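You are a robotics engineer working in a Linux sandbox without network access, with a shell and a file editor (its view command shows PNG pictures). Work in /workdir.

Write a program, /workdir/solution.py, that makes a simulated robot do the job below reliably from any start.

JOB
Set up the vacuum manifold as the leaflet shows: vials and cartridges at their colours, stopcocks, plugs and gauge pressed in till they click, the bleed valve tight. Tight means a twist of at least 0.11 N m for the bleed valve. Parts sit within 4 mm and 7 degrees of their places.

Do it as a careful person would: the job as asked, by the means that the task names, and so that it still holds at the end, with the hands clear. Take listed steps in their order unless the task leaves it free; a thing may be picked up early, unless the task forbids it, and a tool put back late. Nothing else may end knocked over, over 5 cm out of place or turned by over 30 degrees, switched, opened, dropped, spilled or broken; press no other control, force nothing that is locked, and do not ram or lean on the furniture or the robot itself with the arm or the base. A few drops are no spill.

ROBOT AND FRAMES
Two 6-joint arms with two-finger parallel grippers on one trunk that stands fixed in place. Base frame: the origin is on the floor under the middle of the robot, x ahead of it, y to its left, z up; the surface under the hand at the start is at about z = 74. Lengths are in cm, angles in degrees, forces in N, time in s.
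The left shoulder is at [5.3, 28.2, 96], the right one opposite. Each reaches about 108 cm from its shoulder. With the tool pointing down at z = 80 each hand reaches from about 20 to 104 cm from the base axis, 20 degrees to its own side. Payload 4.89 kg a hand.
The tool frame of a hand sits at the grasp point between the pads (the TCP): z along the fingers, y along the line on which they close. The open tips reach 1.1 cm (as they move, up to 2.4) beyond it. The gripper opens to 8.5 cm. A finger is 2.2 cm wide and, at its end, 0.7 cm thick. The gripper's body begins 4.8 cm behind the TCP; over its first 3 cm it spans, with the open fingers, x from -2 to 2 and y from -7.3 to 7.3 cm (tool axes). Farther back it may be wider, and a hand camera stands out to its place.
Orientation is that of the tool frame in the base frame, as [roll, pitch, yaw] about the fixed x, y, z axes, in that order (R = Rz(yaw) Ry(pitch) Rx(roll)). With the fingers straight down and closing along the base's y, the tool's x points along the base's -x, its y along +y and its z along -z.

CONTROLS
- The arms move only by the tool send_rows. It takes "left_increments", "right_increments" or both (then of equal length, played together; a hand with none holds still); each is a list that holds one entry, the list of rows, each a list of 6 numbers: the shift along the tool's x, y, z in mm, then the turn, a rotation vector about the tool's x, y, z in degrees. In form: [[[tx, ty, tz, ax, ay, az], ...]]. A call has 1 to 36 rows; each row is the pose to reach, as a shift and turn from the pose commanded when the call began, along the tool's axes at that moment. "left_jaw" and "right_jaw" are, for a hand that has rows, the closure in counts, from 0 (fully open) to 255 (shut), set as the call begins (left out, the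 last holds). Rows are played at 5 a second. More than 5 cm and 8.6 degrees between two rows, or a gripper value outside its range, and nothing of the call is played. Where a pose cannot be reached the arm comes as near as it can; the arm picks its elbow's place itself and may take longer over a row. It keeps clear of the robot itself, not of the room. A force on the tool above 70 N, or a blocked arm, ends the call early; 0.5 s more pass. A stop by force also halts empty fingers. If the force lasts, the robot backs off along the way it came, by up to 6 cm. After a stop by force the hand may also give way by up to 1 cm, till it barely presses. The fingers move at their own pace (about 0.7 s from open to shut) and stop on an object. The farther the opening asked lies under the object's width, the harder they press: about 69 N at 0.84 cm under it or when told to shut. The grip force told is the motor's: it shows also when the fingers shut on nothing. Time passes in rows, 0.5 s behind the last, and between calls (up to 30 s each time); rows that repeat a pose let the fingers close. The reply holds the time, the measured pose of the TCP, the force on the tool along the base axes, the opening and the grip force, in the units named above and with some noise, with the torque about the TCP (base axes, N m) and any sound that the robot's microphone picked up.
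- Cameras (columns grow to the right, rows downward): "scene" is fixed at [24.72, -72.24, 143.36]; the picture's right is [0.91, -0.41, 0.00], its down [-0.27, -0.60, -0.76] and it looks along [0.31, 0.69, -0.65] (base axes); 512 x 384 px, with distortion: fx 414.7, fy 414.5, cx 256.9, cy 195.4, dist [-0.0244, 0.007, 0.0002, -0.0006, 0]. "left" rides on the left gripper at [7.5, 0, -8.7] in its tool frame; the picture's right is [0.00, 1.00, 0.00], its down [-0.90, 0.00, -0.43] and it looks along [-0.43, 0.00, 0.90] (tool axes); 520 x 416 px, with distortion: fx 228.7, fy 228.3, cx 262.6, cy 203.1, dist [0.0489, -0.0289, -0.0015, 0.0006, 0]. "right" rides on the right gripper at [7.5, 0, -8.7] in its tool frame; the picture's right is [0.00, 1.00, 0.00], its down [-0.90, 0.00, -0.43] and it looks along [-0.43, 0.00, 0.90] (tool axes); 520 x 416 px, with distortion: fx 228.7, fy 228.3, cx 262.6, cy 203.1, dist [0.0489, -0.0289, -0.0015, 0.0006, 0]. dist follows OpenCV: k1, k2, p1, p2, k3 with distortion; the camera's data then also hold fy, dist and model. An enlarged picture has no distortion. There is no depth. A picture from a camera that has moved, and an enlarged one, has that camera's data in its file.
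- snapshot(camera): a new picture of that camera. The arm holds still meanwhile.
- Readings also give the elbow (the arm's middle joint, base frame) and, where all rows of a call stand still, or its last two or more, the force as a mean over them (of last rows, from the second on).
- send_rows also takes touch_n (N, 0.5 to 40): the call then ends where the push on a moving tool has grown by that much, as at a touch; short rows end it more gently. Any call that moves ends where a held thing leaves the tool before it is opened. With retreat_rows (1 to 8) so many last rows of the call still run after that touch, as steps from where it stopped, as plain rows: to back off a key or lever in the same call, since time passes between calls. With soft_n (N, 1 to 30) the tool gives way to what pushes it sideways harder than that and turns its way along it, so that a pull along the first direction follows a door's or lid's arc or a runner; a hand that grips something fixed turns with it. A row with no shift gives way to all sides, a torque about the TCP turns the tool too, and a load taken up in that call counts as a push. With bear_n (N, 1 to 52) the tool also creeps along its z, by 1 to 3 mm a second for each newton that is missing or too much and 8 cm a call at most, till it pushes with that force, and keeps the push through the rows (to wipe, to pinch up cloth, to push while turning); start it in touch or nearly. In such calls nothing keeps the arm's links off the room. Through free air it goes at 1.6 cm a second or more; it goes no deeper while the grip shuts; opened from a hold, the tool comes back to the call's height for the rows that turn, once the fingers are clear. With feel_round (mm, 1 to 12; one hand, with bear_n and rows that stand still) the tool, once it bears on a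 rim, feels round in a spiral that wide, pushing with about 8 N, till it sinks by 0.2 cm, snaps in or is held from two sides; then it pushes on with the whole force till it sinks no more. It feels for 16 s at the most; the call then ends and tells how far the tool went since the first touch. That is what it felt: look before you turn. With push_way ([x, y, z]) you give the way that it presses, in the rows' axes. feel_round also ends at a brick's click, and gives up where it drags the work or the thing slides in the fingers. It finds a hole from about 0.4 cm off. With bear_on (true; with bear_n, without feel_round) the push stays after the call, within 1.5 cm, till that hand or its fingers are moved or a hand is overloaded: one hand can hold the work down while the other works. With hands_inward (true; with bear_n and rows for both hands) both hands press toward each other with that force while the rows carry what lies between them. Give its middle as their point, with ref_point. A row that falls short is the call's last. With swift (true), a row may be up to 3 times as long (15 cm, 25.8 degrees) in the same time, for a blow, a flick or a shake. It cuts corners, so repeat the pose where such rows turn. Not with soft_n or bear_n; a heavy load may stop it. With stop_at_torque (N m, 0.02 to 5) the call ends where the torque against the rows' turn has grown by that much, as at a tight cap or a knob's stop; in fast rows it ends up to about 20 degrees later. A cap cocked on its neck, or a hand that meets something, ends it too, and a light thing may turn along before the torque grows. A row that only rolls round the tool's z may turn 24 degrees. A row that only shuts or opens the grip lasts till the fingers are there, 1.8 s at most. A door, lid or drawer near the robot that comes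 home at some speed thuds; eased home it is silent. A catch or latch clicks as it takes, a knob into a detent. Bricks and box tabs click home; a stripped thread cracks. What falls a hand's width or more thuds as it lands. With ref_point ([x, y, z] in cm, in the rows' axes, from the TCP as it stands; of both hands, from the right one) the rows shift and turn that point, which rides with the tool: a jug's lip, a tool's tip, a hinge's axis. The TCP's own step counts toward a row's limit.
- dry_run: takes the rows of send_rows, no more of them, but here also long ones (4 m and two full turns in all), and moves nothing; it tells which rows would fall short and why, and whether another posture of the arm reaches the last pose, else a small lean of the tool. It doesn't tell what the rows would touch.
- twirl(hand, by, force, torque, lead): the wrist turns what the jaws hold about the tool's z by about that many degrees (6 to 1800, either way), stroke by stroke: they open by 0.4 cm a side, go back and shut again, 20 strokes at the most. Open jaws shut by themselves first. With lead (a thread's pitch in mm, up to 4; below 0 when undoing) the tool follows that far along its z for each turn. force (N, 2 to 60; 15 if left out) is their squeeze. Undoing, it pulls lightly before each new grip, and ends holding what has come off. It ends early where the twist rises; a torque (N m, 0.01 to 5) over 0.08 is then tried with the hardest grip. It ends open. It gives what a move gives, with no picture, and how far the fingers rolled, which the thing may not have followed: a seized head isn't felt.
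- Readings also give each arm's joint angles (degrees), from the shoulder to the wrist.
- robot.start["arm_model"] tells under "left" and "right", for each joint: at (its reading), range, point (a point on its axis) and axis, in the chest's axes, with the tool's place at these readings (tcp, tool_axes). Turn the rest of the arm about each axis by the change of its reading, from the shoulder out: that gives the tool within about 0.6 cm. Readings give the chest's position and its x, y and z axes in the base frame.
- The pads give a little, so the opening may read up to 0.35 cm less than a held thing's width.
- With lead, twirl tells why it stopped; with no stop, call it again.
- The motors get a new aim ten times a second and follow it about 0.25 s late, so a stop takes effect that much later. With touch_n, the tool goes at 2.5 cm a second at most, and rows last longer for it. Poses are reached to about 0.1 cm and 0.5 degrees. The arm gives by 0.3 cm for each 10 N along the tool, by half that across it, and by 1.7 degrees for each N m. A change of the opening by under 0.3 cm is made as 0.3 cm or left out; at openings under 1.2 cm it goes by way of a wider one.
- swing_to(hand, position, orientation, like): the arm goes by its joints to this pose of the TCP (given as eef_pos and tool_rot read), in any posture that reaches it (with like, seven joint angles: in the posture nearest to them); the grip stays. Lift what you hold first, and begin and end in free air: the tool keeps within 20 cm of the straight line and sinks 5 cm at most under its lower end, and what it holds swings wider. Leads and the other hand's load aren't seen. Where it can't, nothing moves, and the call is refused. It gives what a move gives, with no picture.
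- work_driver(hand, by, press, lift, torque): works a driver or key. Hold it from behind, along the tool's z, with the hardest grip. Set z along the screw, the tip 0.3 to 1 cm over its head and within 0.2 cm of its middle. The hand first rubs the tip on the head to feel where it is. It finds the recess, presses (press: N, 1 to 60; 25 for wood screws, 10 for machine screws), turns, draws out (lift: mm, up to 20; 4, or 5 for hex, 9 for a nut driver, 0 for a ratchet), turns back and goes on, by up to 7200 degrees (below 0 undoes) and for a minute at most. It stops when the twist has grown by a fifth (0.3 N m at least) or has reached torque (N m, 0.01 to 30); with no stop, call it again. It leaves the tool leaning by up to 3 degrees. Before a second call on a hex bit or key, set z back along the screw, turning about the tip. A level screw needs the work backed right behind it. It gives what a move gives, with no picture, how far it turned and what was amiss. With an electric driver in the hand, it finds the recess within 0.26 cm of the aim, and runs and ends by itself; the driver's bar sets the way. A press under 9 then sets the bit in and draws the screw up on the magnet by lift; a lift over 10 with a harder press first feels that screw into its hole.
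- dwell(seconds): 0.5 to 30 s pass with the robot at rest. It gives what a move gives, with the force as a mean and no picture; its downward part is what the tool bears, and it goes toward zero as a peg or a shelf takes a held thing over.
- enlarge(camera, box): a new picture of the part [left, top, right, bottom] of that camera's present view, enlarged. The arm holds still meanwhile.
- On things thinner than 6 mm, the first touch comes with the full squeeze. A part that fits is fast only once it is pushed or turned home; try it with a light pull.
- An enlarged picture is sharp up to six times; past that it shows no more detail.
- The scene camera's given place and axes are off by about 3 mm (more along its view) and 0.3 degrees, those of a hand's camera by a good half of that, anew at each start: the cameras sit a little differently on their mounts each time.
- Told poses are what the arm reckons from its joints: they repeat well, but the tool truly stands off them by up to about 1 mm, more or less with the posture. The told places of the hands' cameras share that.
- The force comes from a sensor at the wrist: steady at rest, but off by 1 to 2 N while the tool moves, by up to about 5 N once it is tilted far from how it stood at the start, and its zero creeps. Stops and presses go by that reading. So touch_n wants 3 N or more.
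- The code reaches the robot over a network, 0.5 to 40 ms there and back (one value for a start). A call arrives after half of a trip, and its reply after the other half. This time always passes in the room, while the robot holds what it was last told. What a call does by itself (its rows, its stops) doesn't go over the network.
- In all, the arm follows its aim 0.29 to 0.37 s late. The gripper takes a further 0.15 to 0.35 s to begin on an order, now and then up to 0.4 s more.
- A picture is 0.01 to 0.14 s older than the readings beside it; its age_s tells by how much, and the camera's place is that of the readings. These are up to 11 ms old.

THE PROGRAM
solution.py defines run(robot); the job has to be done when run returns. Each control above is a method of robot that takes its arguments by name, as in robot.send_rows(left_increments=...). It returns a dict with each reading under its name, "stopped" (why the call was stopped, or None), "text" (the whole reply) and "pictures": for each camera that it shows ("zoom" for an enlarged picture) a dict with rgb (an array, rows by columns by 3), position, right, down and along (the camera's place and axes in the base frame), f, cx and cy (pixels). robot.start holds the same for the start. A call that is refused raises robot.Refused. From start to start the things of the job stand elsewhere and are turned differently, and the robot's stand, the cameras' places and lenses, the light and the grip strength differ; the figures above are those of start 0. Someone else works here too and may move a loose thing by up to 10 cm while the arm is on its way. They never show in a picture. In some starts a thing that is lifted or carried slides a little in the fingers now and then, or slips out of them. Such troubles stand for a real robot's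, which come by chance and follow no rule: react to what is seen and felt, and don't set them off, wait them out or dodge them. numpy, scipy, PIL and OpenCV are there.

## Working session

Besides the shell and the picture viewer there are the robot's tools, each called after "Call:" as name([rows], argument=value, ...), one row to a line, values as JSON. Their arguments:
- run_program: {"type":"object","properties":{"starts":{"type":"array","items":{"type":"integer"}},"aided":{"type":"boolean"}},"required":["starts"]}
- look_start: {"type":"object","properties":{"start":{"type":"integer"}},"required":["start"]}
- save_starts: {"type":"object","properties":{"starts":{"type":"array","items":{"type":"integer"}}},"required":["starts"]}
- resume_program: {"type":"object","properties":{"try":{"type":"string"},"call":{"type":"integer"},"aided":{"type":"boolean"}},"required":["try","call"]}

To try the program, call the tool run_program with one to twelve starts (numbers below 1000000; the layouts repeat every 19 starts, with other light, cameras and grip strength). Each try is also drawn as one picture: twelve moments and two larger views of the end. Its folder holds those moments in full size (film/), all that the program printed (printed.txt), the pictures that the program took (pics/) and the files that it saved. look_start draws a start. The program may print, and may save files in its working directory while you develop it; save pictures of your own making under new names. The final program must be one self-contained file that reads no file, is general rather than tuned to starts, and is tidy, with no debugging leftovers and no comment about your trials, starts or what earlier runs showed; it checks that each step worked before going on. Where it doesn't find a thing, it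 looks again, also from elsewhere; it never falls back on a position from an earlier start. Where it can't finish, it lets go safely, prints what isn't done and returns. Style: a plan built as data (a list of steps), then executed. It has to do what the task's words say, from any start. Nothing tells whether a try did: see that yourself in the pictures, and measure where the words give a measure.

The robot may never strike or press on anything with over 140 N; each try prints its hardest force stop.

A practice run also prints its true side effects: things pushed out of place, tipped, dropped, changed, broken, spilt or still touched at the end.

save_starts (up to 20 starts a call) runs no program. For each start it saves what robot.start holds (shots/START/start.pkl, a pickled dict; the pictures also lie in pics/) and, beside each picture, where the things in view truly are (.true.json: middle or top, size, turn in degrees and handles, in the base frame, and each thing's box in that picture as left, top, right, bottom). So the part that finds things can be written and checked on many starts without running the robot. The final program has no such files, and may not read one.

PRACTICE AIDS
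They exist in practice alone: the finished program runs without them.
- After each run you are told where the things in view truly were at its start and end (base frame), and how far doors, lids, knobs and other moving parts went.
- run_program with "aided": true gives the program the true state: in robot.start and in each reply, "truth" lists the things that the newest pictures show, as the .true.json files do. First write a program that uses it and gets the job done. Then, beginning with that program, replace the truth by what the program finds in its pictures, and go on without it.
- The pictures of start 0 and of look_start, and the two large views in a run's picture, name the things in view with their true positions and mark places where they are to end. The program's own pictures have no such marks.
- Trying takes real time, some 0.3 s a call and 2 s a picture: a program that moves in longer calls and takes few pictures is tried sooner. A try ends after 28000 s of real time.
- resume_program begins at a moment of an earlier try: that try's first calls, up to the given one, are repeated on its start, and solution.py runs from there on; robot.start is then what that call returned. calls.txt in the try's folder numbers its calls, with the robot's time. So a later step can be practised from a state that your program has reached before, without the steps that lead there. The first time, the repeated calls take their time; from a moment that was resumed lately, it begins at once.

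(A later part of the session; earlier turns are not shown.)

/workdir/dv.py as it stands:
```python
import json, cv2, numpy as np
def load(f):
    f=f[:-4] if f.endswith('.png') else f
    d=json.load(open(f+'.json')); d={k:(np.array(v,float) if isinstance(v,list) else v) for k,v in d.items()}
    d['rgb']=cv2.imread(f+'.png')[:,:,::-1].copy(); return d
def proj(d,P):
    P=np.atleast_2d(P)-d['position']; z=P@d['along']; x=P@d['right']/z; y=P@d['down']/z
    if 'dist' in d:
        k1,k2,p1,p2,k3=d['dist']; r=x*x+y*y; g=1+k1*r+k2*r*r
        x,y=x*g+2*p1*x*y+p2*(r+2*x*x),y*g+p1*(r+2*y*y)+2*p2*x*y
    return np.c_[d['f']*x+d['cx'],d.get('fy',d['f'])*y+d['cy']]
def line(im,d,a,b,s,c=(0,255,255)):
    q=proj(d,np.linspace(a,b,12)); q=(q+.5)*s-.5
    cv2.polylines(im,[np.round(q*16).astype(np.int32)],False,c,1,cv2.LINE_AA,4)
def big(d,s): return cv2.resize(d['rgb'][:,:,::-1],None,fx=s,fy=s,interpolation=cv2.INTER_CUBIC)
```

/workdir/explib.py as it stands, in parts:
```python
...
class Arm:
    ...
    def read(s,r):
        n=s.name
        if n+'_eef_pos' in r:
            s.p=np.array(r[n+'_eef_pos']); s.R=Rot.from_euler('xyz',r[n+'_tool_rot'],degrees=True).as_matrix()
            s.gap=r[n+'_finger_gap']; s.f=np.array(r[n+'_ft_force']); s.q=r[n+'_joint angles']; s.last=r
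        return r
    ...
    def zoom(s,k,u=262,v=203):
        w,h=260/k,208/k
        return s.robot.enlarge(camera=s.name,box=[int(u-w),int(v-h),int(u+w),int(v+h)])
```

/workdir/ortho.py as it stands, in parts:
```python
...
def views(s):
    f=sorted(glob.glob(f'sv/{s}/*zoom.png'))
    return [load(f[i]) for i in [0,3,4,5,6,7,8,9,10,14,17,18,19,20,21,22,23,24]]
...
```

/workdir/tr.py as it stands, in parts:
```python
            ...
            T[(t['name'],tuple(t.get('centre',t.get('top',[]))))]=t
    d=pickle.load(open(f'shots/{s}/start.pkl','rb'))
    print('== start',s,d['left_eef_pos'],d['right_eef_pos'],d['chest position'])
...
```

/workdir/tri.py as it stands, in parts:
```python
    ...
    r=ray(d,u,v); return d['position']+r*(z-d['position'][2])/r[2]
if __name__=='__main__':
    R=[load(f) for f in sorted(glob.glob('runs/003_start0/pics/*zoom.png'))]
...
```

```bash
mkdir -p /workdir/src; cd /workdir; cat > src/a_shapes.py <<'E'
"""Sets up the vacuum manifold with two arms, by the leaflet's steps.

Things are found by fitting the outlines of simple shape models to pictures of
the hand cameras. Lengths are in cm, angles in degrees, forces in N.
"""
import itertools
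from collections import namedtuple

import cv2
import numpy as np
from scipy import ndimage
from scipy.spatial.transform import Rotation

# ---------------------------------------------------------------- geometry

X, Y, Z = np.eye(3)
TABLE = 74.0


def unit(v):
    v = np.asarray(v, float)
    return v / np.maximum(np.linalg.norm(v, axis=-1, keepdims=True), 1e-9)


def turn(axis, degrees):
    return Rotation.from_rotvec(unit(axis) * np.radians(degrees)).as_matrix()


def angle(a, b):
    return float(np.degrees(np.arccos(np.clip(unit(a) @ unit(b), -1, 1))))


def heading(v):
    return float(np.degrees(np.arctan2(v[1], v[0])))


def wrap(degrees):
    return (degrees + 180) % 360 - 180


def swing(a, b):
    """The smallest rotation that takes direction a to direction b."""
    axis = np.cross(unit(a), unit(b))
    if np.linalg.norm(axis) < 1e-8:
        axis = np.cross(a, X if abs(a[0]) < 0.9 else Y)
    return turn(axis, angle(a, b))


class Pose:
    """A rigid placement: rotation R and origin p."""

    def __init__(self, R=None, p=(0, 0, 0)):
        self.R = np.eye(3) if R is None else np.asarray(R, float)
        self.p = np.asarray(p, float)

    def __matmul__(self, other):
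        return Pose(self.R @ other.R, self.R @ other.p + self.p)

    def __call__(self, points):
        return np.asarray(points, float) @ self.R.T + self.p

    def local(self, points):
        return (np.asarray(points, float) - self.p) @ self.R

    def inverse(self):
        return Pose(self.R.T, -self.R.T @ self.p)

    def moved(self, shift):
        return Pose(self.R, self.p + shift)

    def turned(self, R, about):
        return Pose(R @ self.R, R @ (self.p - about) + about)

    def toward(self, other, share):
        spin = Rotation.from_matrix(self.R.T @ other.R).as_rotvec()
        return Pose(self.R @ Rotation.from_rotvec(spin * share).as_matrix(),
                    self.p + (other.p - self.p) * share)

    def apart(self, other):
        """Distance and angle to another pose."""
        spin = Rotation.from_matrix(self.R.T @ other.R).magnitude()
        return float(np.linalg.norm(other.p - self.p)), float(np.degrees(spin))


# ------------------------------------------------------------ shape models

COLOURS = ("red", "yellow", "green", "blue")
HUES = {"red": (358, 13), "orange": (24, 12), "yellow": (49, 12), "green": (133, 30), "blue": (224, 20)}
PAINTS = ("any", "light", "dark", "colour") + tuple(HUES)

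# Paint says how a piece stands out from what is around it; None: it is not looked for.
Box = namedtuple("Box", "x y z paint")
Rod = namedtuple("Rod", "r z paint at", defaults=((0, 0),))
Band = namedtuple("Band", "r z paint at", defaults=((0, 0),))
Disc = namedtuple("Disc", "r z paint at", defaults=((0, 0),))
Patch = namedtuple("Patch", "x y z paint")


def span(half, middle=0.0):
    return middle - half, middle + half


class Shape:
    """Boxes and upright rods, with bands, discs and patches painted on them."""

    def __init__(self, pieces, step=0.25):
        self.pieces = pieces
        self.step = step
        boxes = [p for p in pieces if isinstance(p, Box)]
        rods = [p for p in pieces if isinstance(p, Rod)]
        self.boxes = np.array([[b.x, b.y, b.z] for b in boxes], float).reshape(-1, 3, 2)
        self.rods = np.array([[*r.at, r.r, *r.z] for r in rods], float).reshape(-1, 5)
        x, y, r, z0, z1 = self.rods.T
        ends = np.vstack([self.boxes[:, :, 0], self.boxes[:, :, 1], np.c_[x - r, y - r, z0], np.c_[x + r, y + r, z1]])
        self.low, self.high = ends.min(0), ends.max(0)
        self.middle = (self.low + self.high) / 2
        self.reach = np.linalg.norm(self.high - self.low) / 2
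        self.sided = [p for p in pieces if isinstance(p, (Rod, Band)) and p.paint]
        self.edges = self._edges()

    def _edges(self):
        """Points on the edges: place, tangent, the two faces' normals, paint and length."""
        rows = []

        def add(points, tangent, face_a, face_b, paint, length, mark):
            n = len(points)
            columns = [np.broadcast_to(c, (n, 3)) for c in (points, tangent, face_a, face_b)]
            rows.append(np.column_stack(columns + [np.tile([PAINTS.index(paint), length / n, mark], (n, 1))]))

        def line(a, b, face_a, face_b, paint, mark=0):
            length = np.linalg.norm(b - a)
            n = max(2, round(length / self.step))
            add(a + np.outer((np.arange(n) + 0.5) / n, b - a), unit(b - a), face_a, face_b, paint, length, mark)

        def circle(piece, z, face, mark):
            n = max(12, round(2 * np.pi * piece.r / min(self.step, 0.3)))
            a = np.arange(n) * 2 * np.pi / n
            out = np.c_[np.cos(a), np.sin(a), np.zeros(n)]
            faces = (face, out) if isinstance(piece, Disc) else (out, face)
            add(out * piece.r + [*piece.at, z], np.cross(Z, out), *faces, piece.paint, 2 * np.pi * piece.r, mark)

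        for piece in self.pieces:
            if piece.paint is None:
                continue
            if isinstance(piece, Disc):
                circle(piece, piece.z, Z, 1)
            elif isinstance(piece, (Rod, Band)):
                for z, face in zip(piece.z, (-Z, Z)):
                    circle(piece, z, face, int(isinstance(piece, Band)))
            elif isinstance(piece, Patch):
                (x0, x1), (y0, y1) = piece.x, piece.y
                corners = np.array([[x0, y0, piece.z], [x1, y0, piece.z], [x1, y1, piece.z], [x0, y1, piece.z]], float)
                for i, out in enumerate((-Y, X, Y, -X)):
                    line(corners[i], corners[(i + 1) % 4], Z, out, piece.paint, 1)
            else:
                limits = np.array(piece[:3], float)
                for k, s, t in itertools.product(range(3), (0, 1), (0, 1)):
                    i, j = (k + 1) % 3, (k + 2) % 3
                    ends = np.zeros((2, 3))
                    ends[:, k], ends[:, i], ends[:, j] = limits[k], limits[i, s], limits[j, t]
                    line(*ends, np.eye(3)[i] * (2 * s - 1), np.eye(3)[j] * (2 * t - 1), piece.paint)
        return np.vstack(rows) if rows else np.zeros((0, 15))

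    def outline(self, eye):
        """The edges seen from eye, as rows of place, tangent, outward direction, paint and length."""
        e = self.edges
        sight = eye - e[:, :3]
        sees_a, sees_b = (sight * e[:, 6:9]).sum(1) > 0, (sight * e[:, 9:12]).sum(1) > 0
        mark = e[:, 14] > 0
        outward = e[:, 9:12] + e[:, 6:9] * ~mark[:, None]
        rows = [np.c_[e[:, :6], outward, e[:, 12:14]][np.where(mark, sees_a, sees_a != sees_b)]]
        for piece in self.sided:
            dx, dy = eye[0] - piece.at[0], eye[1] - piece.at[1]
            distance = np.hypot(dx, dy)
            if distance > piece.r * 1.05:
                length = piece.z[1] - piece.z[0]
                n = max(2, round(length / min(self.step, 0.3)))
                a = np.repeat(np.arctan2(dy, dx) + np.arccos(piece.r / distance) * np.array([-1, 1]), n)
                side = np.zeros((2 * n, 11))
                side[:, 6], side[:, 7], side[:, 5] = np.cos(a), np.sin(a), 1
                side[:, :2] = side[:, 6:8] * piece.r + piece.at
                side[:, 2] = np.tile(piece.z[0] + (np.arange(n) + 0.5) * length / n, 2)
                side[:, 9:] = PAINTS.index(piece.paint), length / n
                rows.append(side)
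        rows = np.vstack(rows)
        return rows[~self.hides(rows[:, :3], eye, -0.04)]

    def hides(self, points, eye, grow=0.0):
        """Which points the shape, grown by so much, hides from eye."""
        ray = eye - points
        ray = np.where(np.abs(ray) < 1e-9, 1e-9, ray)[:, None]
        start = points[:, None]
        a = (self.boxes[:, :, 0] - grow - start) / ray
        b = (self.boxes[:, :, 1] + grow - start) / ray
        enter, leave = np.minimum(a, b).max(2), np.maximum(a, b).min(2)
        hidden = ((enter < leave) & (leave > 0) & (enter < 1)).any(1)
        if len(self.rods):
            off = start[..., :2] - self.rods[:, :2]
            flat = (ray[..., :2] ** 2).sum(2)
            nearest = -(off * ray[..., :2]).sum(2) / flat
            inside = nearest ** 2 - ((off ** 2).sum(2) - (self.rods[:, 2] + grow) ** 2) / flat
            half = np.sqrt(np.maximum(inside, 0))
            a = (self.rods[:, 3] - grow - start[..., 2]) / ray[..., 2]
            b = (self.rods[:, 4] + grow - start[..., 2]) / ray[..., 2]
            enter = np.maximum(nearest - half, np.minimum(a, b))
            leave = np.minimum(nearest + half, np.maximum(a, b))
            hidden |= ((enter < leave) & (leave > 0) & (enter < 1)).any(1)
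        return hidden

    def distance(self, points):
        """The signed distance of points from the shape."""
        points = points[:, None]
        box = np.maximum(self.boxes[:, :, 0] - points, points - self.boxes[:, :, 1])
        radial = np.linalg.norm(points[..., :2] - self.rods[:, :2], axis=2) - self.rods[:, 2]
        rod = np.stack([radial, np.maximum(self.rods[:, 3] - points[..., 2], points[..., 2] - self.rods[:, 4])], 2)
        return np.hstack([np.linalg.norm(np.maximum(d, 0), axis=2) + np.minimum(d.max(2), 0) for d in (box, rod)]).min(1)

    def skin(self, step):
        """Points all over the surface."""
        def spaced(low, high):
            return np.linspace(low, high, max(2, int(np.ceil((high - low) / step)) + 1))

        points = []
        for limits in self.boxes:
            grid = np.stack(np.meshgrid(*[spaced(*pair) for pair in limits]), 3).reshape(-1, 3)
            points.append(grid[((grid == limits[:, 0]) | (grid == limits[:, 1])).any(1)])
        for x, y, r, z0, z1 in self.rods:
            a = np.linspace(0, 2 * np.pi, max(8, int(2 * np.pi * r / step)), endpoint=False)
            points += [np.c_[x + r * np.cos(a), y + r * np.sin(a), np.full(len(a), z)] for z in spaced(z0, z1)]
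        return np.vstack(points)


PITCH = 3.2
SLOTS = (-2 * PITCH, -PITCH, PITCH, 2 * PITCH)
END_SLOTS = (-3 * PITCH, 3 * PITCH)
PLATE_TOP, TANK_TOP = 0.8, 9.8
VALVE_PORT, GAUGE_PORT = np.array([-2.8, -16.95, 4.9]), np.array([2.8, -16.95, 4.9])
LID_UNDERSIDE, LID_TOP, LID_PORT = 0.7, 1.5, 2.1
CARRIER_FLOOR, CARRIER_TOP = 0.4, 4.0


def tank_shape(tank_x=3.5, tank_y=11.95, wall=0.4, plate_x=5.1, plate_y0=-19.2, plate_y1=12.7, plate_z=PLATE_TOP,
               block_x=4.6, block_y=-16.95, block_w=1.65, block_z=4.4, port_x=2.8, port_z=4.9, port_r=0.9,
               hole_r=0.42, patch_x=-3.9, patch_y=1.2):
    pieces = [Box(span(plate_x), (plate_y0, plate_y1), (0, plate_z), None),
              Box(span(block_x), span(block_w, block_y), (plate_z, block_z), "blue"),
              Box(span(0.5), (block_y, -tank_y), (2.2, 3.2), None)]
    for s in (-1, 1):
        pieces += [Box(span(wall / 2, s * (tank_x - wall / 2)), span(tank_y), (plate_z, TANK_TOP), None),
                   Box(span(tank_x), span(wall / 2, s * (tank_y - wall / 2)), (plate_z, TANK_TOP), None),
                   Rod(port_r, (block_z, port_z), None, (s * port_x, block_y)),
                   Disc(port_r, port_z, "light", (s * port_x, block_y))]
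    pieces += [Patch((-plate_x, patch_x), span(patch_y, y), plate_z, "colour") for y in SLOTS]
    return Shape(pieces, 0.3)


def lid_shape(x=3.9, y=12.5, z0=LID_UNDERSIDE, z1=LID_TOP, port_z=LID_PORT, port_r=0.7, hole_r=0.26, hole_z=1.9, knob_r=0.85, knob_z=4.3):
    pieces = [Box(span(x), span(y), (z0, z1), None), Patch(span(x), span(y), z1, "light"),
              Box(span(2.9), span(11.4), (0, z0), None), Rod(knob_r, (z1, knob_z), "blue")]
    for at in SLOTS + END_SLOTS:
        pieces += [Rod(port_r, (z1, port_z), "dark", (0, at))]
    return Shape(pieces, 0.6)


def carrier_shape(x=2.85, y=11.45, z=CARRIER_FLOOR, top_x=1.8, top_y=8.5, top_z=CARRIER_TOP, hole_r=0.95, knob_r=0.7, knob_z=8.6):
    pieces = [Box(span(x), span(y), (0, z), None), Patch(span(x), span(y), z, "light"),
              Box(span(top_x), span(top_y), (z, top_z), None), Patch(span(top_x), span(top_y), top_z, "any"),
              Rod(knob_r, (top_z, knob_z), "blue")]
    return Shape(pieces + [Disc(hole_r, top_z, "dark", (0, at)) for at in SLOTS], 0.6)


def rack_shape(holes, pitch, y, top, hole_r, x=2.0, foot_x=2.8, foot_z=0.4, sheet=0.5):
    pieces = [Box(span(foot_x), span(y), (0, foot_z), None), Patch(span(foot_x), span(y), foot_z, "light"),
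              Box(span(x), span(y), (top - sheet, top), None), Patch(span(x), span(y), top, "any")]
    pieces += [Box(span(x), span(0.2, s * (y - 0.2)), (foot_z, top - sheet), None) for s in (-1, 1)]
    shape = Shape(pieces + [Disc(hole_r, top, "dark", (0, (i - (holes - 1) / 2) * pitch)) for i in range(holes)], 0.6)
    shape.top = (x, y, top)
    return shape


def cartridge_shape(colour, tip=0.9, r=0.78, band0=3.4, band1=6.4, flange_r=1.0, top=7.3, packing=2.5):
    return Shape([Rod(0.23, (0, tip), "light"), Rod(r, (tip, packing), "light"), Rod(r, (packing, top - 0.15), None),
                  Band(r + 0.01, (band0, band1), colour), Rod(flange_r, (top - 0.15, top), "light")])


def vial_shape(colour, r=0.8, band0=4.2, band1=6.8, lip_r=0.9, top=7.4):
    return Shape([Rod(r, (0, top - 0.2), None), Band(r + 0.01, (band0, band1), colour), Rod(lip_r, (top - 0.2, top), "any")])


def stopcock_shape(stem=2.1, stem_r=0.24, r=0.65, top=4.7, lever_x=1.25, lever_y=0.22, lever0=2.2, lever1=3.85):
    return Shape([Rod(stem_r, (0, stem), "light"), Rod(r, (stem, top), "light"),
                  Box((0.6, lever_x), span(lever_y), (lever0, lever1), "orange")], 0.2)


def plug_shape(stem=1.2, stem_r=0.24, r=0.7, top=3.2):
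    return Shape([Rod(stem_r, (0, stem), "dark"), Rod(r, (stem, top), "dark")], 0.2)


def gauge_shape(stem=1.4, stem_r=0.35, neck=2.6, neck_r=0.6, r=2.0, top=4.4, dial_r=1.85):
    return Shape([Rod(stem_r, (0, stem), "any"), Rod(neck_r, (stem, neck), "any"), Rod(r, (neck, top), "any"),
                  Disc(dial_r, top, "light")], 0.3)


def valve_shape(stem=1.0, stem_r=0.35, neck=1.6, neck_r=0.6, r=1.25, top=3.0):
    return Shape([Rod(stem_r, (0, stem), "any"), Rod(neck_r, (stem, neck), "any"), Rod(r, (neck, top), "red")], 0.2)


SHAPES = {
    "tank": tank_shape(), "lid": lid_shape(), "carrier": carrier_shape(),
    "vial rack": rack_shape(4, 4.4, 9.2, 3.7, 0.9), "cartridge rack": rack_shape(4, 4.4, 9.2, 1.8, 0.27),
    "stopcock rack": rack_shape(4, 4.4, 9.2, 2.9, 0.27), "plug rack": rack_shape(2, 4.4, 4.9, 2.0, 0.27),
    "gauge rack": rack_shape(2, 6.6, 7.1, 2.1, 0.4),
    "stopcock": stopcock_shape(), "plug": plug_shape(), "gauge": gauge_shape(), "valve": valve_shape(),
    **{f"{c} cartridge": cartridge_shape(c) for c in COLOURS}, **{f"{c} vial": vial_shape(c) for c in COLOURS},
}


class Thing:
    """A shape at a pose. A small part's origin is its tip, and its z axis points to its head."""

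    def __init__(self, name, pose, shape=None):
        self.name, self.pose, self.shape = name, pose, shape or SHAPES[name]
        self.kind = name.split()[-1]
        self.match = 0.0
        self.score = 0.0

    def at(self, pose):
        return Thing(self.name, pose, self.shape)

    @property
    def middle(self):
        return self.pose(self.shape.middle)

    @property
    def axis(self):
        return self.pose.R[:, 2]

    def hides(self, points, eye, grow=0.0):
        return self.shape.hides(self.pose.local(points), self.pose.local(eye), grow)

    def distance(self, points):
        return self.shape.distance(self.pose.local(points))
E
cat > src/b_vision.py <<'E'


# ------------------------------------------------------------------ seeing

def ramp(values, low, high):
    return np.clip((values - low) / (high - low), 0, 1)


def sample(image, at):
    """Interpolates an image at an array of (column, row) places."""
    flat = np.asarray(at, np.float32).reshape(-1, at.shape[-2], 2)
    out = cv2.remap(image, flat, None, cv2.INTER_LINEAR, borderMode=cv2.BORDER_REPLICATE)
    return out.reshape(at.shape[:-1] + image.shape[2:])


class View:
    """An undistorted picture with its camera's pose and the things that block its sight."""

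    def __init__(self, picture, camera, balance=(1, 1, 1), blocks=()):
        self.camera, self.blocks = camera, list(blocks)
        self.f, self.centre = picture["f"], np.array([picture["cx"], picture["cy"]])
        self.raw, self.balance = picture["rgb"], np.float32(balance)
        self.size = np.array(self.raw.shape[1::-1])
        self.image = cv2.GaussianBlur(self.raw * self.balance / np.float32(255), (0, 0), 0.7)
        self._maps = {}

    @property
    def eye(self):
        return self.camera.p

    def project(self, points):
        local = self.camera.local(points)
        return local[..., :2] / np.maximum(local[..., 2:], 0.1) * self.f + self.centre

    def scale(self, point):
        """Pixels for each cm at that point."""
        return self.f / max(self.camera.local(point)[2], 1.0)

    def shows(self, at, border=3):
        return ((at > border) & (at < self.size - 1 - border)).all(-1)

    def map(self, paint):
        """How much each pixel has of a paint; for light, dark and any, a measure of brightness."""
        if paint not in self._maps:
            if paint in ("any", "light", "dark"):
                value = np.log(self.image.min(2) * 0.5 + self.image.mean(2) * 0.5 + 0.04) * 2.5
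                self._maps[paint] = -value if paint == "dark" else value
            else:
                hue, saturation, bright = cv2.split(cv2.cvtColor(self.image, cv2.COLOR_RGB2HSV))
                value = ramp(saturation * bright / (bright + 0.04), 0.2, 0.45)
                if paint != "colour":
                    middle, width = HUES[paint]
                    value = value * ramp(np.abs(wrap(hue - middle)), width * 1.4, width * 0.7)
                self._maps[paint] = value.astype(np.float32)
        return self._maps[paint]

    def outline(self, thing, others=()):
        """The thing's edges in sight: points, their pixels, outward normals there, paints and lengths."""
        rows = thing.shape.outline(thing.pose.local(self.eye))
        points = thing.pose(rows[:, :3])
        at = self.project(points)
        keep = self.shows(at)
        sight = self.eye - thing.middle
        for other in itertools.chain(self.blocks, others):
            off = other.middle - thing.middle
            aside = np.linalg.norm(off - sight * np.clip(off @ sight / (sight @ sight), 0, 1))
            if aside < other.shape.reach + thing.shape.reach and keep.any():
                keep[keep] = ~other.hides(points[keep], self.eye, 0.1 if other in self.blocks else -0.03)
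        rows, points, at = rows[keep], points[keep], at[keep]
        tangent = (self.project(points + 0.01 * rows[:, 3:6] @ thing.pose.R.T) - at) * 100
        outward = self.project(points + 0.01 * rows[:, 6:9] @ thing.pose.R.T) - at
        normal = unit(tangent[:, ::-1] * [1, -1])
        normal *= np.where((normal * outward).sum(1) < 0, -1, 1)[:, None]
        lengths = rows[:, 10] * np.linalg.norm(tangent, axis=1) / self.scale(thing.middle)
        return points, at, normal, rows[:, 9].astype(int), lengths

    def contrast(self, inside, outside, paints):
        """From 0 to 1, how much the pairs of places look like the two sides of an edge of these paints."""
        result = np.zeros(inside.shape[:-1], np.float32)
        for index in np.unique(paints):
            rows, paint = paints == index, PAINTS[index]
            step = sample(self.map(paint), inside[rows]) - sample(self.map(paint), outside[rows])
            if paint in ("any", "light", "dark"):
                step = np.abs(step) if paint == "any" else np.maximum(step, -0.25 * step)
                step = step ** 2 / (step ** 2 + (0.6 if paint == "dark" else 0.22) ** 2)
            result[rows] = np.clip(step, 0, 1)
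        return result

    def find_edges(self, at, normal, paints, reach):
        """Along each normal, the offset in pixels of the likeliest edge within reach, and its strength."""
        offsets = np.arange(-int(reach) - 3, int(reach) + 4, dtype=float)
        line = at[:, None] + offsets[:, None] * normal[:, None]
        beside = (normal[:, ::-1] * [1, -1])[:, None]
        profile = sum(sample(self.image, line + k * beside) for k in (-1.2, 0, 1.2)) / 3
        slope = np.linalg.norm(profile[:, 2:] - profile[:, :-2], axis=2)
        before, here, after = slope[:, :-2], slope[:, 1:-1], slope[:, 2:]
        strength = self.contrast(line[:, :-4] - 0.5 * normal[:, None], line[:, 4:] + 0.5 * normal[:, None], paints)
        strength *= (here >= before) & (here > after)
        best = np.argmax(strength * np.sqrt(here) * np.exp(-(offsets[2:-2] / (reach + 1)) ** 2), 1)
        pick = np.arange(len(at)), best
        curve = np.minimum(before[pick] - 2 * here[pick] + after[pick], -1e-6)
        return offsets[2:-2][best] + np.clip((before[pick] - after[pick]) / (2 * curve), -0.5, 0.5), strength[pick]


FREE = (1.0, 1.0, 1.0, 20, 20, 20)
LEVEL = (1.0, 1.0, 0.15, 0.1, 0.1, 20)


def fit(thing, views, others=(), slack=FREE, reaches=(0.4, 0.25, 0.15, 0.1, 0.08), prior=None, frame=np.eye(3)):
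    """The thing, moved so that its outline lies on the edges in the views.

    slack says how far its middle may be from the prior pose along the frame's axes, and how far turned about them.
    """
    prior = prior or thing.pose
    axes = np.kron(np.eye(2), frame)
    stiffness = axes @ np.diag(1 / np.r_[slack[:3], np.radians(slack[3:])] ** 2) @ axes.T
    for reach in reaches:
        rows, offsets, weights = [], [], []
        for view in views:
            points, at, normal, paints, lengths = view.outline(thing, others)
            if len(points) < 4:
                continue
            pixels = max(reach * view.scale(thing.middle), 1.5)
            offset, strength = view.find_edges(at, normal, paints, pixels)
            local = view.camera.local(points)
            across = np.c_[normal, -(normal * local[:, :2]).sum(1) / local[:, 2]] @ view.camera.R.T
            rows.append(np.c_[across, np.cross(points - thing.middle, across)])
            offsets.append(offset * local[:, 2] / view.f)
            weights.append(strength * lengths / (0.02 ** 2 + (0.6 * local[:, 2] / view.f) ** 2))
        if not rows:
            break
        rows, offsets, weights = np.vstack(rows), np.hstack(offsets), np.hstack(weights)
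        away = np.r_[thing.middle - prior(thing.shape.middle), Rotation.from_matrix(thing.pose.R @ prior.R.T).as_rotvec()]
        step = np.zeros(6)
        for width in (0.8, 0.5, 0.35):
            weighted = rows.T * (weights / (1 + ((offsets - rows @ step) / (reach * width)) ** 2) ** 2)
            step = np.linalg.solve(weighted @ rows + stiffness, weighted @ offsets - stiffness @ away)
        thing = thing.at(thing.pose.turned(Rotation.from_rotvec(step[3:]).as_matrix(), thing.middle).moved(step[:3]))
    return rate(thing, views, others)


def rate(thing, views, others=()):
    """Sets the thing's match, the share of its outline that the views bear out, and its score, the weight of it."""
    found = seen = 0.0
    for view in views:
        points, at, normal, paints, lengths = view.outline(thing, others)
        if len(points) >= 4:
            near = max(0.05 * view.scale(thing.middle), 1.1)
            offset, strength = view.find_edges(at, normal, paints, near * 1.5)
            found += (lengths * strength * np.exp(-(offset / (1.4 * near)) ** 4)).sum()
            seen += lengths.sum()
    thing.match, thing.score, thing.seen = found / max(seen, 1.0), found - 0.3 * seen, seen
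    return thing


def slide(thing, views, shifts, others=(), gap=0.14):
    """A rough score of the thing for each of these shifts."""
    scores = np.zeros(len(shifts))
    for view in views:
        points, at, normal, paints, lengths = view.outline(thing, others)
        if len(points) >= 4:
            moved = at[:, None] + (view.project(thing.middle + shifts) - view.project(thing.middle))
            across = normal[:, None] * gap * view.scale(thing.middle)
            scores += lengths @ (view.contrast(moved - across, moved + across, paints) - 0.3)
    return scores


def grid(*ranges):
    """All combinations of the values from -half to half, for each (half, step)."""
    return np.array(list(itertools.product(*[np.arange(-half, half + 1e-6, step) for half, step in ranges])))
E
cat > dev.py <<'E'
import glob, json, sys, time, os
_src=''.join(open(f).read() for f in sorted(glob.glob('/workdir/src/[a-z]_*.py')))
exec(compile(_src,'/workdir/v/all.py','exec')); open('/workdir/v/all.py','w').write(_src)
from dv import load
np.set_printoptions(precision=2,suppress=True,linewidth=200)
def told(d): return Pose(np.c_[d['right'],d['down'],d['along']],d['position'])
def ortho_R(P):
    u,_,v=np.linalg.svd(P.R); return Pose(u@v,P.p)
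def overlay(view,things,s=2,others=False,gamma=1.0):
    im=cv2.resize(view.raw[:,:,::-1],None,fx=s,fy=s,interpolation=cv2.INTER_CUBIC); im=(255*(im/255.)**gamma).astype(np.uint8)
    for t in things:
        _,at,n,pa,_=view.outline(t,[o for o in things if o is not t] if others else ())
        for a in at: cv2.circle(im,tuple(np.round(((a+.5)*s-.5)*16).astype(int)),10,(255,0,255),-1,cv2.LINE_AA,4)
    return im
def crop(view,things,centre,half,size=300,gamma=1.0):
    c=view.project(centre); h=half*view.scale(centre); s=size/(2*h)
    M=np.array([[s,0,size/2-s*c[0]],[0,s,size/2-s*c[1]]])
    im=cv2.warpAffine(view.raw[:,:,::-1],M,(size,size),flags=cv2.INTER_CUBIC); im=(255*(im/255.)**gamma).astype(np.uint8)
    for t in things:
        _,at,n,pa,_=view.outline(t,[o for o in things if o is not t])
        for a in at: cv2.circle(im,tuple(np.round((M@np.r_[a,1])*16).astype(int)),12,(255,0,255),-1,cv2.LINE_AA,4)
    return im
def sheet(ims,cols,out='/workdir/v/a.png'):
    h=max(i.shape[0] for i in ims); w=max(i.shape[1] for i in ims); M=np.zeros((-(-len(ims)//cols)*h,cols*w,3),np.uint8)
    for k,i in enumerate(ims): M[(k//cols)*h:(k//cols)*h+i.shape[0],(k%cols)*w:(k%cols)*w+i.shape[1]]=i
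    cv2.imwrite(out,M)
def truth(s):
    T={}
    for c in ['scene','right','left']:
        for t in json.load(open(f'/workdir/shots/{s}/pics/000_{c}.true.json'))['things']: T[(t['name'],tuple(t['centre']))]=t
    return list(T.values())
E
cat > t_fing.py <<'E'
from dev import *
import pickle
def finger_shape(y=4.27,tip=1.1,rubber=0.13,thick=0.7,length=3.75,x=1.1):
    sh=Shape([Box((0,0.01),(0,0.01),(50,50.01),None)]); rows=[]
    def line(a,b,out,paint):
        a,b=np.array(a,float),np.array(b,float); n=12
        for t in (np.arange(n)+.5)/n: rows.append(np.r_[a+(b-a)*t,unit(b-a),unit([7.5,0,-8.7]-a),out,PAINTS.index(paint),np.linalg.norm(b-a)/n,1])
    for s in (-1,1):
        line([x,s*(y+rubber),tip-0.4],[x,s*(y+rubber),tip-length+0.1],[0,-s,0],'light')
        line([x,s*(y+thick),tip-2.0],[x,s*(y+thick),tip-length+0.1],[0,s,0],'light')
        line([x,s*(y+rubber+0.05),tip-length],[x,s*(y+thick-0.05),tip-length],[0,0,-1],'light')
        line([-x+.4,s*y,tip],[x-.4,s*y,tip],[0,0,1],'dark')
        line([-x,s*y,tip-0.4],[-x,s*y,tip-3.0],[-1,0,0],'dark')
    sh.edges=np.array(rows); sh.middle=np.zeros(3); return sh
def views_for(s,hand):
    f=sorted(glob.glob(f'sv/{s}/*zoom.png')); f=f[:14] if hand=='right' else f[14:]
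    st=pickle.load(open(f'shots/{s}/start.pkl','rb'))
    return [load(x) for x in f],st
A=np.radians(25.46); NOM=Pose(np.array([[0,1,0],[-np.cos(A),0,-np.sin(A)],[-np.sin(A),0,np.cos(A)]]).T,[7.5,0,-8.7])
def calib(D,**kw):
    V=[View(d,NOM) for d in D[1:3]]; t=Thing('f',Pose(),finger_shape(**kw))
    sh=grid((0.6,0.06),(0.6,0.06),(0.6,0.06))
    sc=np.zeros(len(sh))
    for v in V:
        pts,at,n,pa,L=v.outline(t); mv=v.project(pts[:,None]+sh)
        sc+=L@v.contrast(mv-n[:,None]*4,mv+n[:,None]*4,pa)
    t=t.at(Pose(None,sh[sc.argmax()]))
    t=fit(t,V,slack=(1,1,1,.2,.2,.3),reaches=(.08,.06,.04,.04))
    return t,V
if __name__=='__main__':
    R=[];ims=[];res=[]
    for s in range(19):
        for hand in ('right','left'):
            D,st=views_for(s,hand); t,V=calib(D)
            R.append(np.r_[t.pose.p*10,Rotation.from_matrix(t.pose.R).as_rotvec(degrees=True),t.match])
            e=[]
            for v in V:
                pts,at,n,pa,L=v.outline(t); o,stg=v.find_edges(at,n,pa,6); 
                if len(o)==60: e.append(np.median((o/v.scale(np.zeros(3))*10).reshape(5,12),1))
            res+=e
            if s in(0,9) and hand=='left': ims+=[overlay(v,[t],1,gamma=.6) for v in V]
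    R=np.array(R); print(R[:8]); print(R.mean(0),R.std(0),R[:,-1].min()); print(len(res),np.mean(res,0),np.std(res,0)); sheet(ims[:3],3)
E
time python3 t_fing.py
```

```text
[[-0.08  0.02 -1.56 -0.01  0.01  0.02  0.8 ]
 [-0.   -0.59  3.28 -0.04  0.01  0.02  0.78]
 [-0.7  -0.45  0.97  0.01  0.01  0.    0.87]
 [-0.21 -0.1   2.83  0.02  0.01 -0.02  0.88]
 [ 0.93 -0.43 -3.59 -0.02  0.01  0.03  0.88]
 [-1.18  1.34  1.71  0.01  0.01 -0.02  0.87]
 [ 0.01  0.89  2.13 -0.01  0.01  0.    0.85]
 [-0.99  0.23  2.23 -0.03 -0.    0.05  0.86]]
[-0.16 -0.1   0.67  0.    0.01 -0.    0.84] [1.26 0.81 2.25 0.02 0.   0.03 0.05] 0.6503626070753907
76 [-0.06 -0.61  0.12  0.08  0.13] [0.03 0.05 0.11 0.07 0.04]
real	0m8.816s
user	0m13.843s
sys	0m0.695s
```

View /workdir/v/a.png

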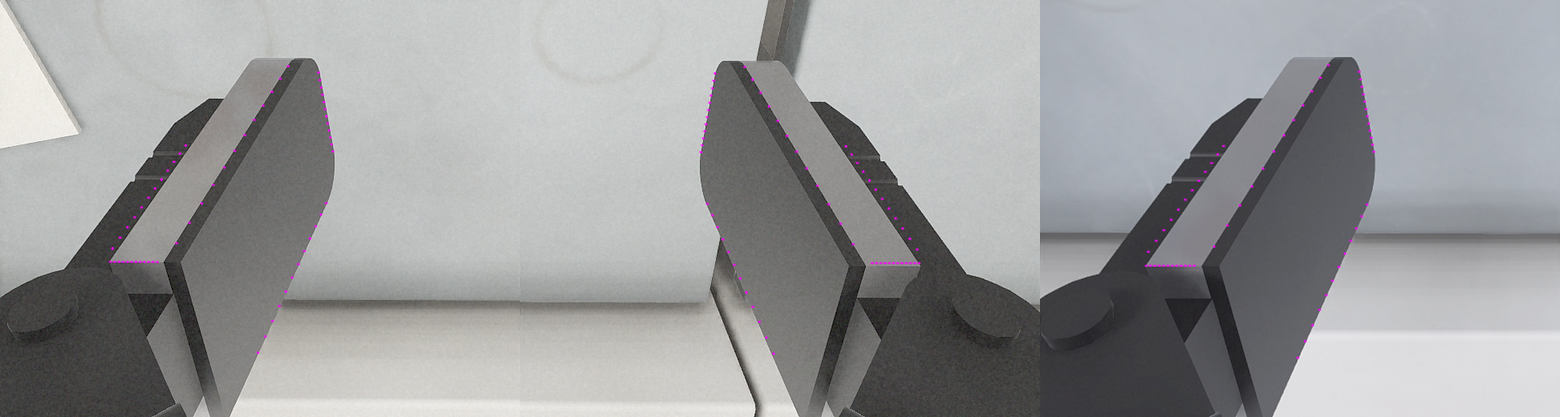

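```bash
cd /workdir; cat > tune.py <<'E'
from dev import *
import inspect
def tune(maker,cases,free,fixed={},slack=LEVEL,iters=4,reach=(0.3,0.2,0.12,0.08,0.06,0.06),verbose=True):
    """cases: list of [thing, views, others]; joint estimate of dims (Schur) with the poses"""
    par={k:v.default for k,v in inspect.signature(maker).parameters.items() if v.default is not inspect._empty}; par.update(fixed)
    for it in range(iters):
        rc=reach[min(it,len(reach)-1)]
        H=np.zeros((len(free),len(free))); g=np.zeros(len(free)); ms=[]
        for c in cases:
            mk=(lambda **k: maker(c[0].name.split()[0],**k)) if maker.__name__ in('cartridge_shape','vial_shape') else maker
            sh=mk(**par); t=Thing(c[0].name,c[0].pose,sh); t=fit(t,c[1],c[2],slack,reaches=(rc,rc),prior=c[3] if len(c)>3 else None); c[0]=t; ms.append(t.match)
            shs=[mk(**{**par,k:par[k]+0.002}) for k in free]
            Js=[];rs=[];ws=[]
            for v in c[1]:
                pts,at,n,pa,L=v.outline(t,c[2])
                if len(pts)<4: continue
                o,st=v.find_edges(at,n,pa,max(rc*v.scale(t.middle),1.5)); loc=v.camera.local(pts)
                ac=np.c_[n,-(n*loc[:,:2]).sum(1)/loc[:,2]]@v.camera.R.T
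                J=[ac,np.cross(pts-t.middle,ac)]; ok=np.ones(len(pts),bool)
                for s2 in shs:
                    P2=t.pose(s2.outline(t.pose.local(v.eye))[:,:3]); dd=np.linalg.norm(pts[:,None]-P2,axis=2); j=dd.argmin(1); ok&=dd.min(1)<0.02
                    J.append(((P2[j]-pts)*ac).sum(1)[:,None]/0.002)
                r=o*loc[:,2]/v.f; Js.append(np.hstack(J)[ok]); rs.append(r[ok]); ws.append((st*L/(0.02**2+(0.6*loc[:,2]/v.f)**2)/(1+(r/(rc*.6))**2)**2)[ok])
            if not Js: continue
            J=np.vstack(Js); r=np.hstack(rs); w=np.hstack(ws); A=(J.T*w)@J; b=(J.T*w)@r
            A[:6,:6]+=np.diag(1/np.r_[slack[:3],np.radians(slack[3:])]**2)
            if len(c)>3: b[:3]-=(t.middle-c[3](sh.middle))/np.array(slack[:3])**2
            K=np.linalg.solve(A[:6,:6],np.c_[A[:6,6:],b[:6]]); H+=A[6:,6:]-A[6:,:6]@K[:,:-1]; g+=b[6:]-A[6:,:6]@K[:,-1]
        d=np.linalg.solve(H+np.eye(len(free))/0.3**2,g)
        for k,x in zip(free,d): par[k]+=x*1.2
    sd=np.sqrt(np.diag(np.linalg.inv(H+np.eye(len(free))/0.3**2)))
    print(maker.__name__,' '.join(f'{k}={par[k]:.3f}({s:.3f})' for k,s in zip(free,sd)),'match %.2f min %.2f'%(np.mean(ms),np.min(ms)))
    return par
E
cat > t_cal.py <<'E'
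from t_fing import *
from tune import tune
FK=dict(thick=0.62,rubber=0.135,length=3.76)
def mounts(s,hand,off=(0,0,0)):
    D,st=views_for(s,hand); t,_=calib(D,**FK)
    tool=Pose(Rotation.from_euler('xyz',st[hand+'_tool_rot'],degrees=True).as_matrix(),st[hand+'_eef_pos'])
    tm=tool.inverse()@ortho_R(told(st['pictures'][hand]))
    true=(t.pose.inverse()@NOM).moved(off)
    return D,tm.inverse()@true,tm,true
def getviews(s,hand):
    D,fix,tm,true=mounts(s,hand)
    m=np.median(np.vstack([d['rgb'][::8,::8].reshape(-1,3) for d in D[3:11]]),0); bal=m.mean()/m
    return [View(d,ortho_R(told(d))@fix,bal) for d in D],tm,true
if __name__=='__main__':
    cases=[];out=[]
    for s in range(19):
        L=[t for t in truth(s) if t['name']=='manifold lid'][0]
        for hand in ('right','left'):
            V,tm,true=getviews(s,hand); p0=Pose(turn(Z,L['yaw']+90),[*L['centre'][:2],74])
            cases.append([Thing('lid',p0),V[11:14],(),p0]); out.append((tm.p,true.p))
    par=tune(lid_shape,cases,['x','y','z1','port_z','port_r','knob_r','knob_z'],slack=(1,1,.05,.1,.1,20),iters=5)
    E=[]
    for c,(a,b) in zip(cases,out):
        ts=[fit(c[0],[v],slack=(1,1,1,.01,.01,20),reaches=(.2,.1,.06)) for v in c[1]]
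        e=np.array([t.pose.p-c[3].p for t in ts])*10; E.append(np.r_[e.mean(0),(e-e.mean(0)).ravel(),(a-NOM.p)*10,(b-NOM.p)*10])
    E=np.array(E); np.set_printoptions(precision=1); print(E[:6]); print(E[0::2].mean(0));print(E[1::2].mean(0));print(E.std(0))
E
time python3 t_cal.py
```

```text
lid_shape x=3.886(0.001) y=12.434(0.005) z1=1.809(0.011) port_z=2.337(0.013) port_r=0.703(0.002) knob_r=0.854(0.004) knob_z=4.379(0.027) match 0.54 min 0.35
[[-0.8 -0.3 -0.3  0.9 -0.1  0.  -0.3  1.9 -0.  -0.6 -1.7  0.   1.4 -0.2  0.3  0.1 -0.   1.5]
 [-0.2  0.1 -0.3  0.1 -0.4  0.2  0.6  0.5  0.  -0.7 -0.1 -0.2  0.4  0.6 -0.5 -0.   0.6 -3.3]
 [ 0.7  0.2  1.2 -0.4 -0.6  0.1  1.3 -0.5 -0.  -1.   1.1 -0.1 -0.   0.7  0.3  0.7  0.5 -1. ]
 [ 1.3  0.2 -0.1 -0.3 -0.7  0.2  1.1  0.2 -0.2 -0.8  0.5 -0.1 -0.3  0.6 -0.5  0.2  0.1 -2.9]
 [ 0.9 -0.9  0.4 -0.4  0.7  0.4 -0.8 -0.6 -0.1  1.2 -0.1 -0.2  0.  -1.4  0.3 -1.   0.4  3.5]
 [-0.5  0.2  0.2 -0.5  0.3  0.2 -0.1 -0.8 -0.2  0.6  0.5 -0.   0.3 -0.5 -0.2  1.2 -1.3 -1.8]]
[ 0.   0.   0.   0.  -0.3  0.1  0.6  0.2 -0.1 -0.6  0.1 -0.1  0.5  0.3  0.4 -0.1  0.2 -1. ]
[ 0.2  0.2 -0.2 -0.1 -0.2  0.1  0.6 -0.1 -0.  -0.4  0.3 -0.   0.1  0.3 -0.5  0.3  0.  -0.4]
[0.6 0.6 0.7 0.5 0.5 0.1 0.8 0.8 0.1 0.7 0.8 0.1 0.7 0.6 0.5 1.3 0.8 2.2]
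real	0m25.675s
user	0m30.787s
sys	0m0.928s
```

```bash
cd /workdir; cat > t_cal2.py <<'E'
from t_cal import *
from scipy.optimize import least_squares
LID=lid_shape(z0=0.8,z1=1.7,port_z=2.25)
def obs(t,v,rc=0.15):
    pts,at,n,pa,L=v.outline(t); o,st=v.find_edges(at,n,pa,max(rc*v.scale(t.middle),1.5))
    k=st>0.3; return t.pose.local(pts[k]),(at+n*o[:,None])[k],n[k],np.sqrt(st*L)[k]
E=[]
for s in range(19):
    L=[t for t in truth(s) if t['name']=='manifold lid'][0]
    for hand in ('right','left'):
        V,tm,true=getviews(s,hand); p0=Pose(turn(Z,L['yaw']+90),[*L['centre'][:2],74]); t=Thing('lid',p0,LID)
        W=V[11:14]; ts=[fit(t,[v],slack=(1,1,.3,.3,.3,20)) for v in W]; O=[obs(a,v) for a,v in zip(ts,W)]
        if s==9 and hand=='left': sheet([overlay(v,[a],1.5) for a,v in zip(ts,W)][:2],2)
        tools=[v.camera@true.inverse() for v in W]
        def res(x,mode):
            lid=Pose(turn(Z,x[3])@ts[0].pose.R*0+turn(Z,x[3]+L['yaw']+90),p0.p+x[:3])
            m=true.turned(Rotation.from_rotvec(np.radians(x[4:7])).as_matrix(),np.array([0,0,-.5])).moved(x[7:10]); r=[]
            for v,T,(P,uv,n,w) in zip(W,tools,O):
                loc=(T@m).local(lid(P)); q=loc[:,:2]/loc[:,2:]*v.f+v.centre; r.append(((q-uv)*n).sum(1)*loc[:,2]/v.f*w/0.03)
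            return np.r_[np.hstack(r),x[4:7]/(0.3 if mode else 1e-4),x[7:10]/(0.1 if mode==2 else 1e-4)]
        row=[]
        for mode in (0,1,2):
            r=least_squares(res,np.zeros(10),args=(mode,),loss='soft_l1'); row+=[np.sqrt(np.mean(r.fun[:-6]**2))]
            if mode==1: row+=list(r.x[4:7])+[r.x[2]*10]
        E.append(row+list(r.x[4:7])+list(r.x[7:]*10)+[r.x[2]*10])
E=np.array(E); print(E[:8]); print(E.mean(0)); print(E.std(0))
E
time python3 t_cal2.py
```

```text
[[ 1.46  0.47 -0.03  0.68  0.09 -0.17  0.31  0.03  0.05  0.    1.7   0.21  0.02 -0.06]
 [ 1.04  0.43 -0.08  0.14  0.87 -0.07  0.37  0.07 -0.19  0.05  0.86  0.83 -0.01  0.04]
 [ 1.61  0.43 -0.18 -0.2   1.26  1.32  0.43 -0.06 -0.22  0.04  0.04  0.97 -0.01  1.34]
 [ 1.47  0.4  -0.14 -0.09  1.26  0.26  0.4  -0.04 -0.11  0.1   0.    0.87 -0.03  0.32]
 [ 1.46  0.5   0.12 -0.14 -1.34  0.83  0.49 -0.01 -0.11 -0.04 -0.1  -1.02  0.25  0.56]
 [ 0.8   0.37  0.12 -0.25 -0.12  0.51  0.37  0.09 -0.27 -0.04  0.08 -0.14  0.02  0.49]
 [ 0.6   0.43  0.04  0.18 -0.15  0.14  0.35  0.01 -0.25 -0.02  1.17 -0.14  0.02  0.19]
 [ 0.7   0.36 -0.03  0.25  0.3  -0.35  0.29  0.03 -0.11  0.03  0.98  0.3  -0.09 -0.2 ]]
[ 1.33  0.47 -0.11  0.01  0.48  0.11  0.43 -0.05 -0.18  0.01  0.51  0.39  0.02  0.13]
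[0.54 0.09 0.15 0.31 0.89 0.71 0.1  0.12 0.12 0.04 0.74 0.63 0.1  0.67]
real	0m14.410s
user	0m20.052s
sys	0m0.379s
```

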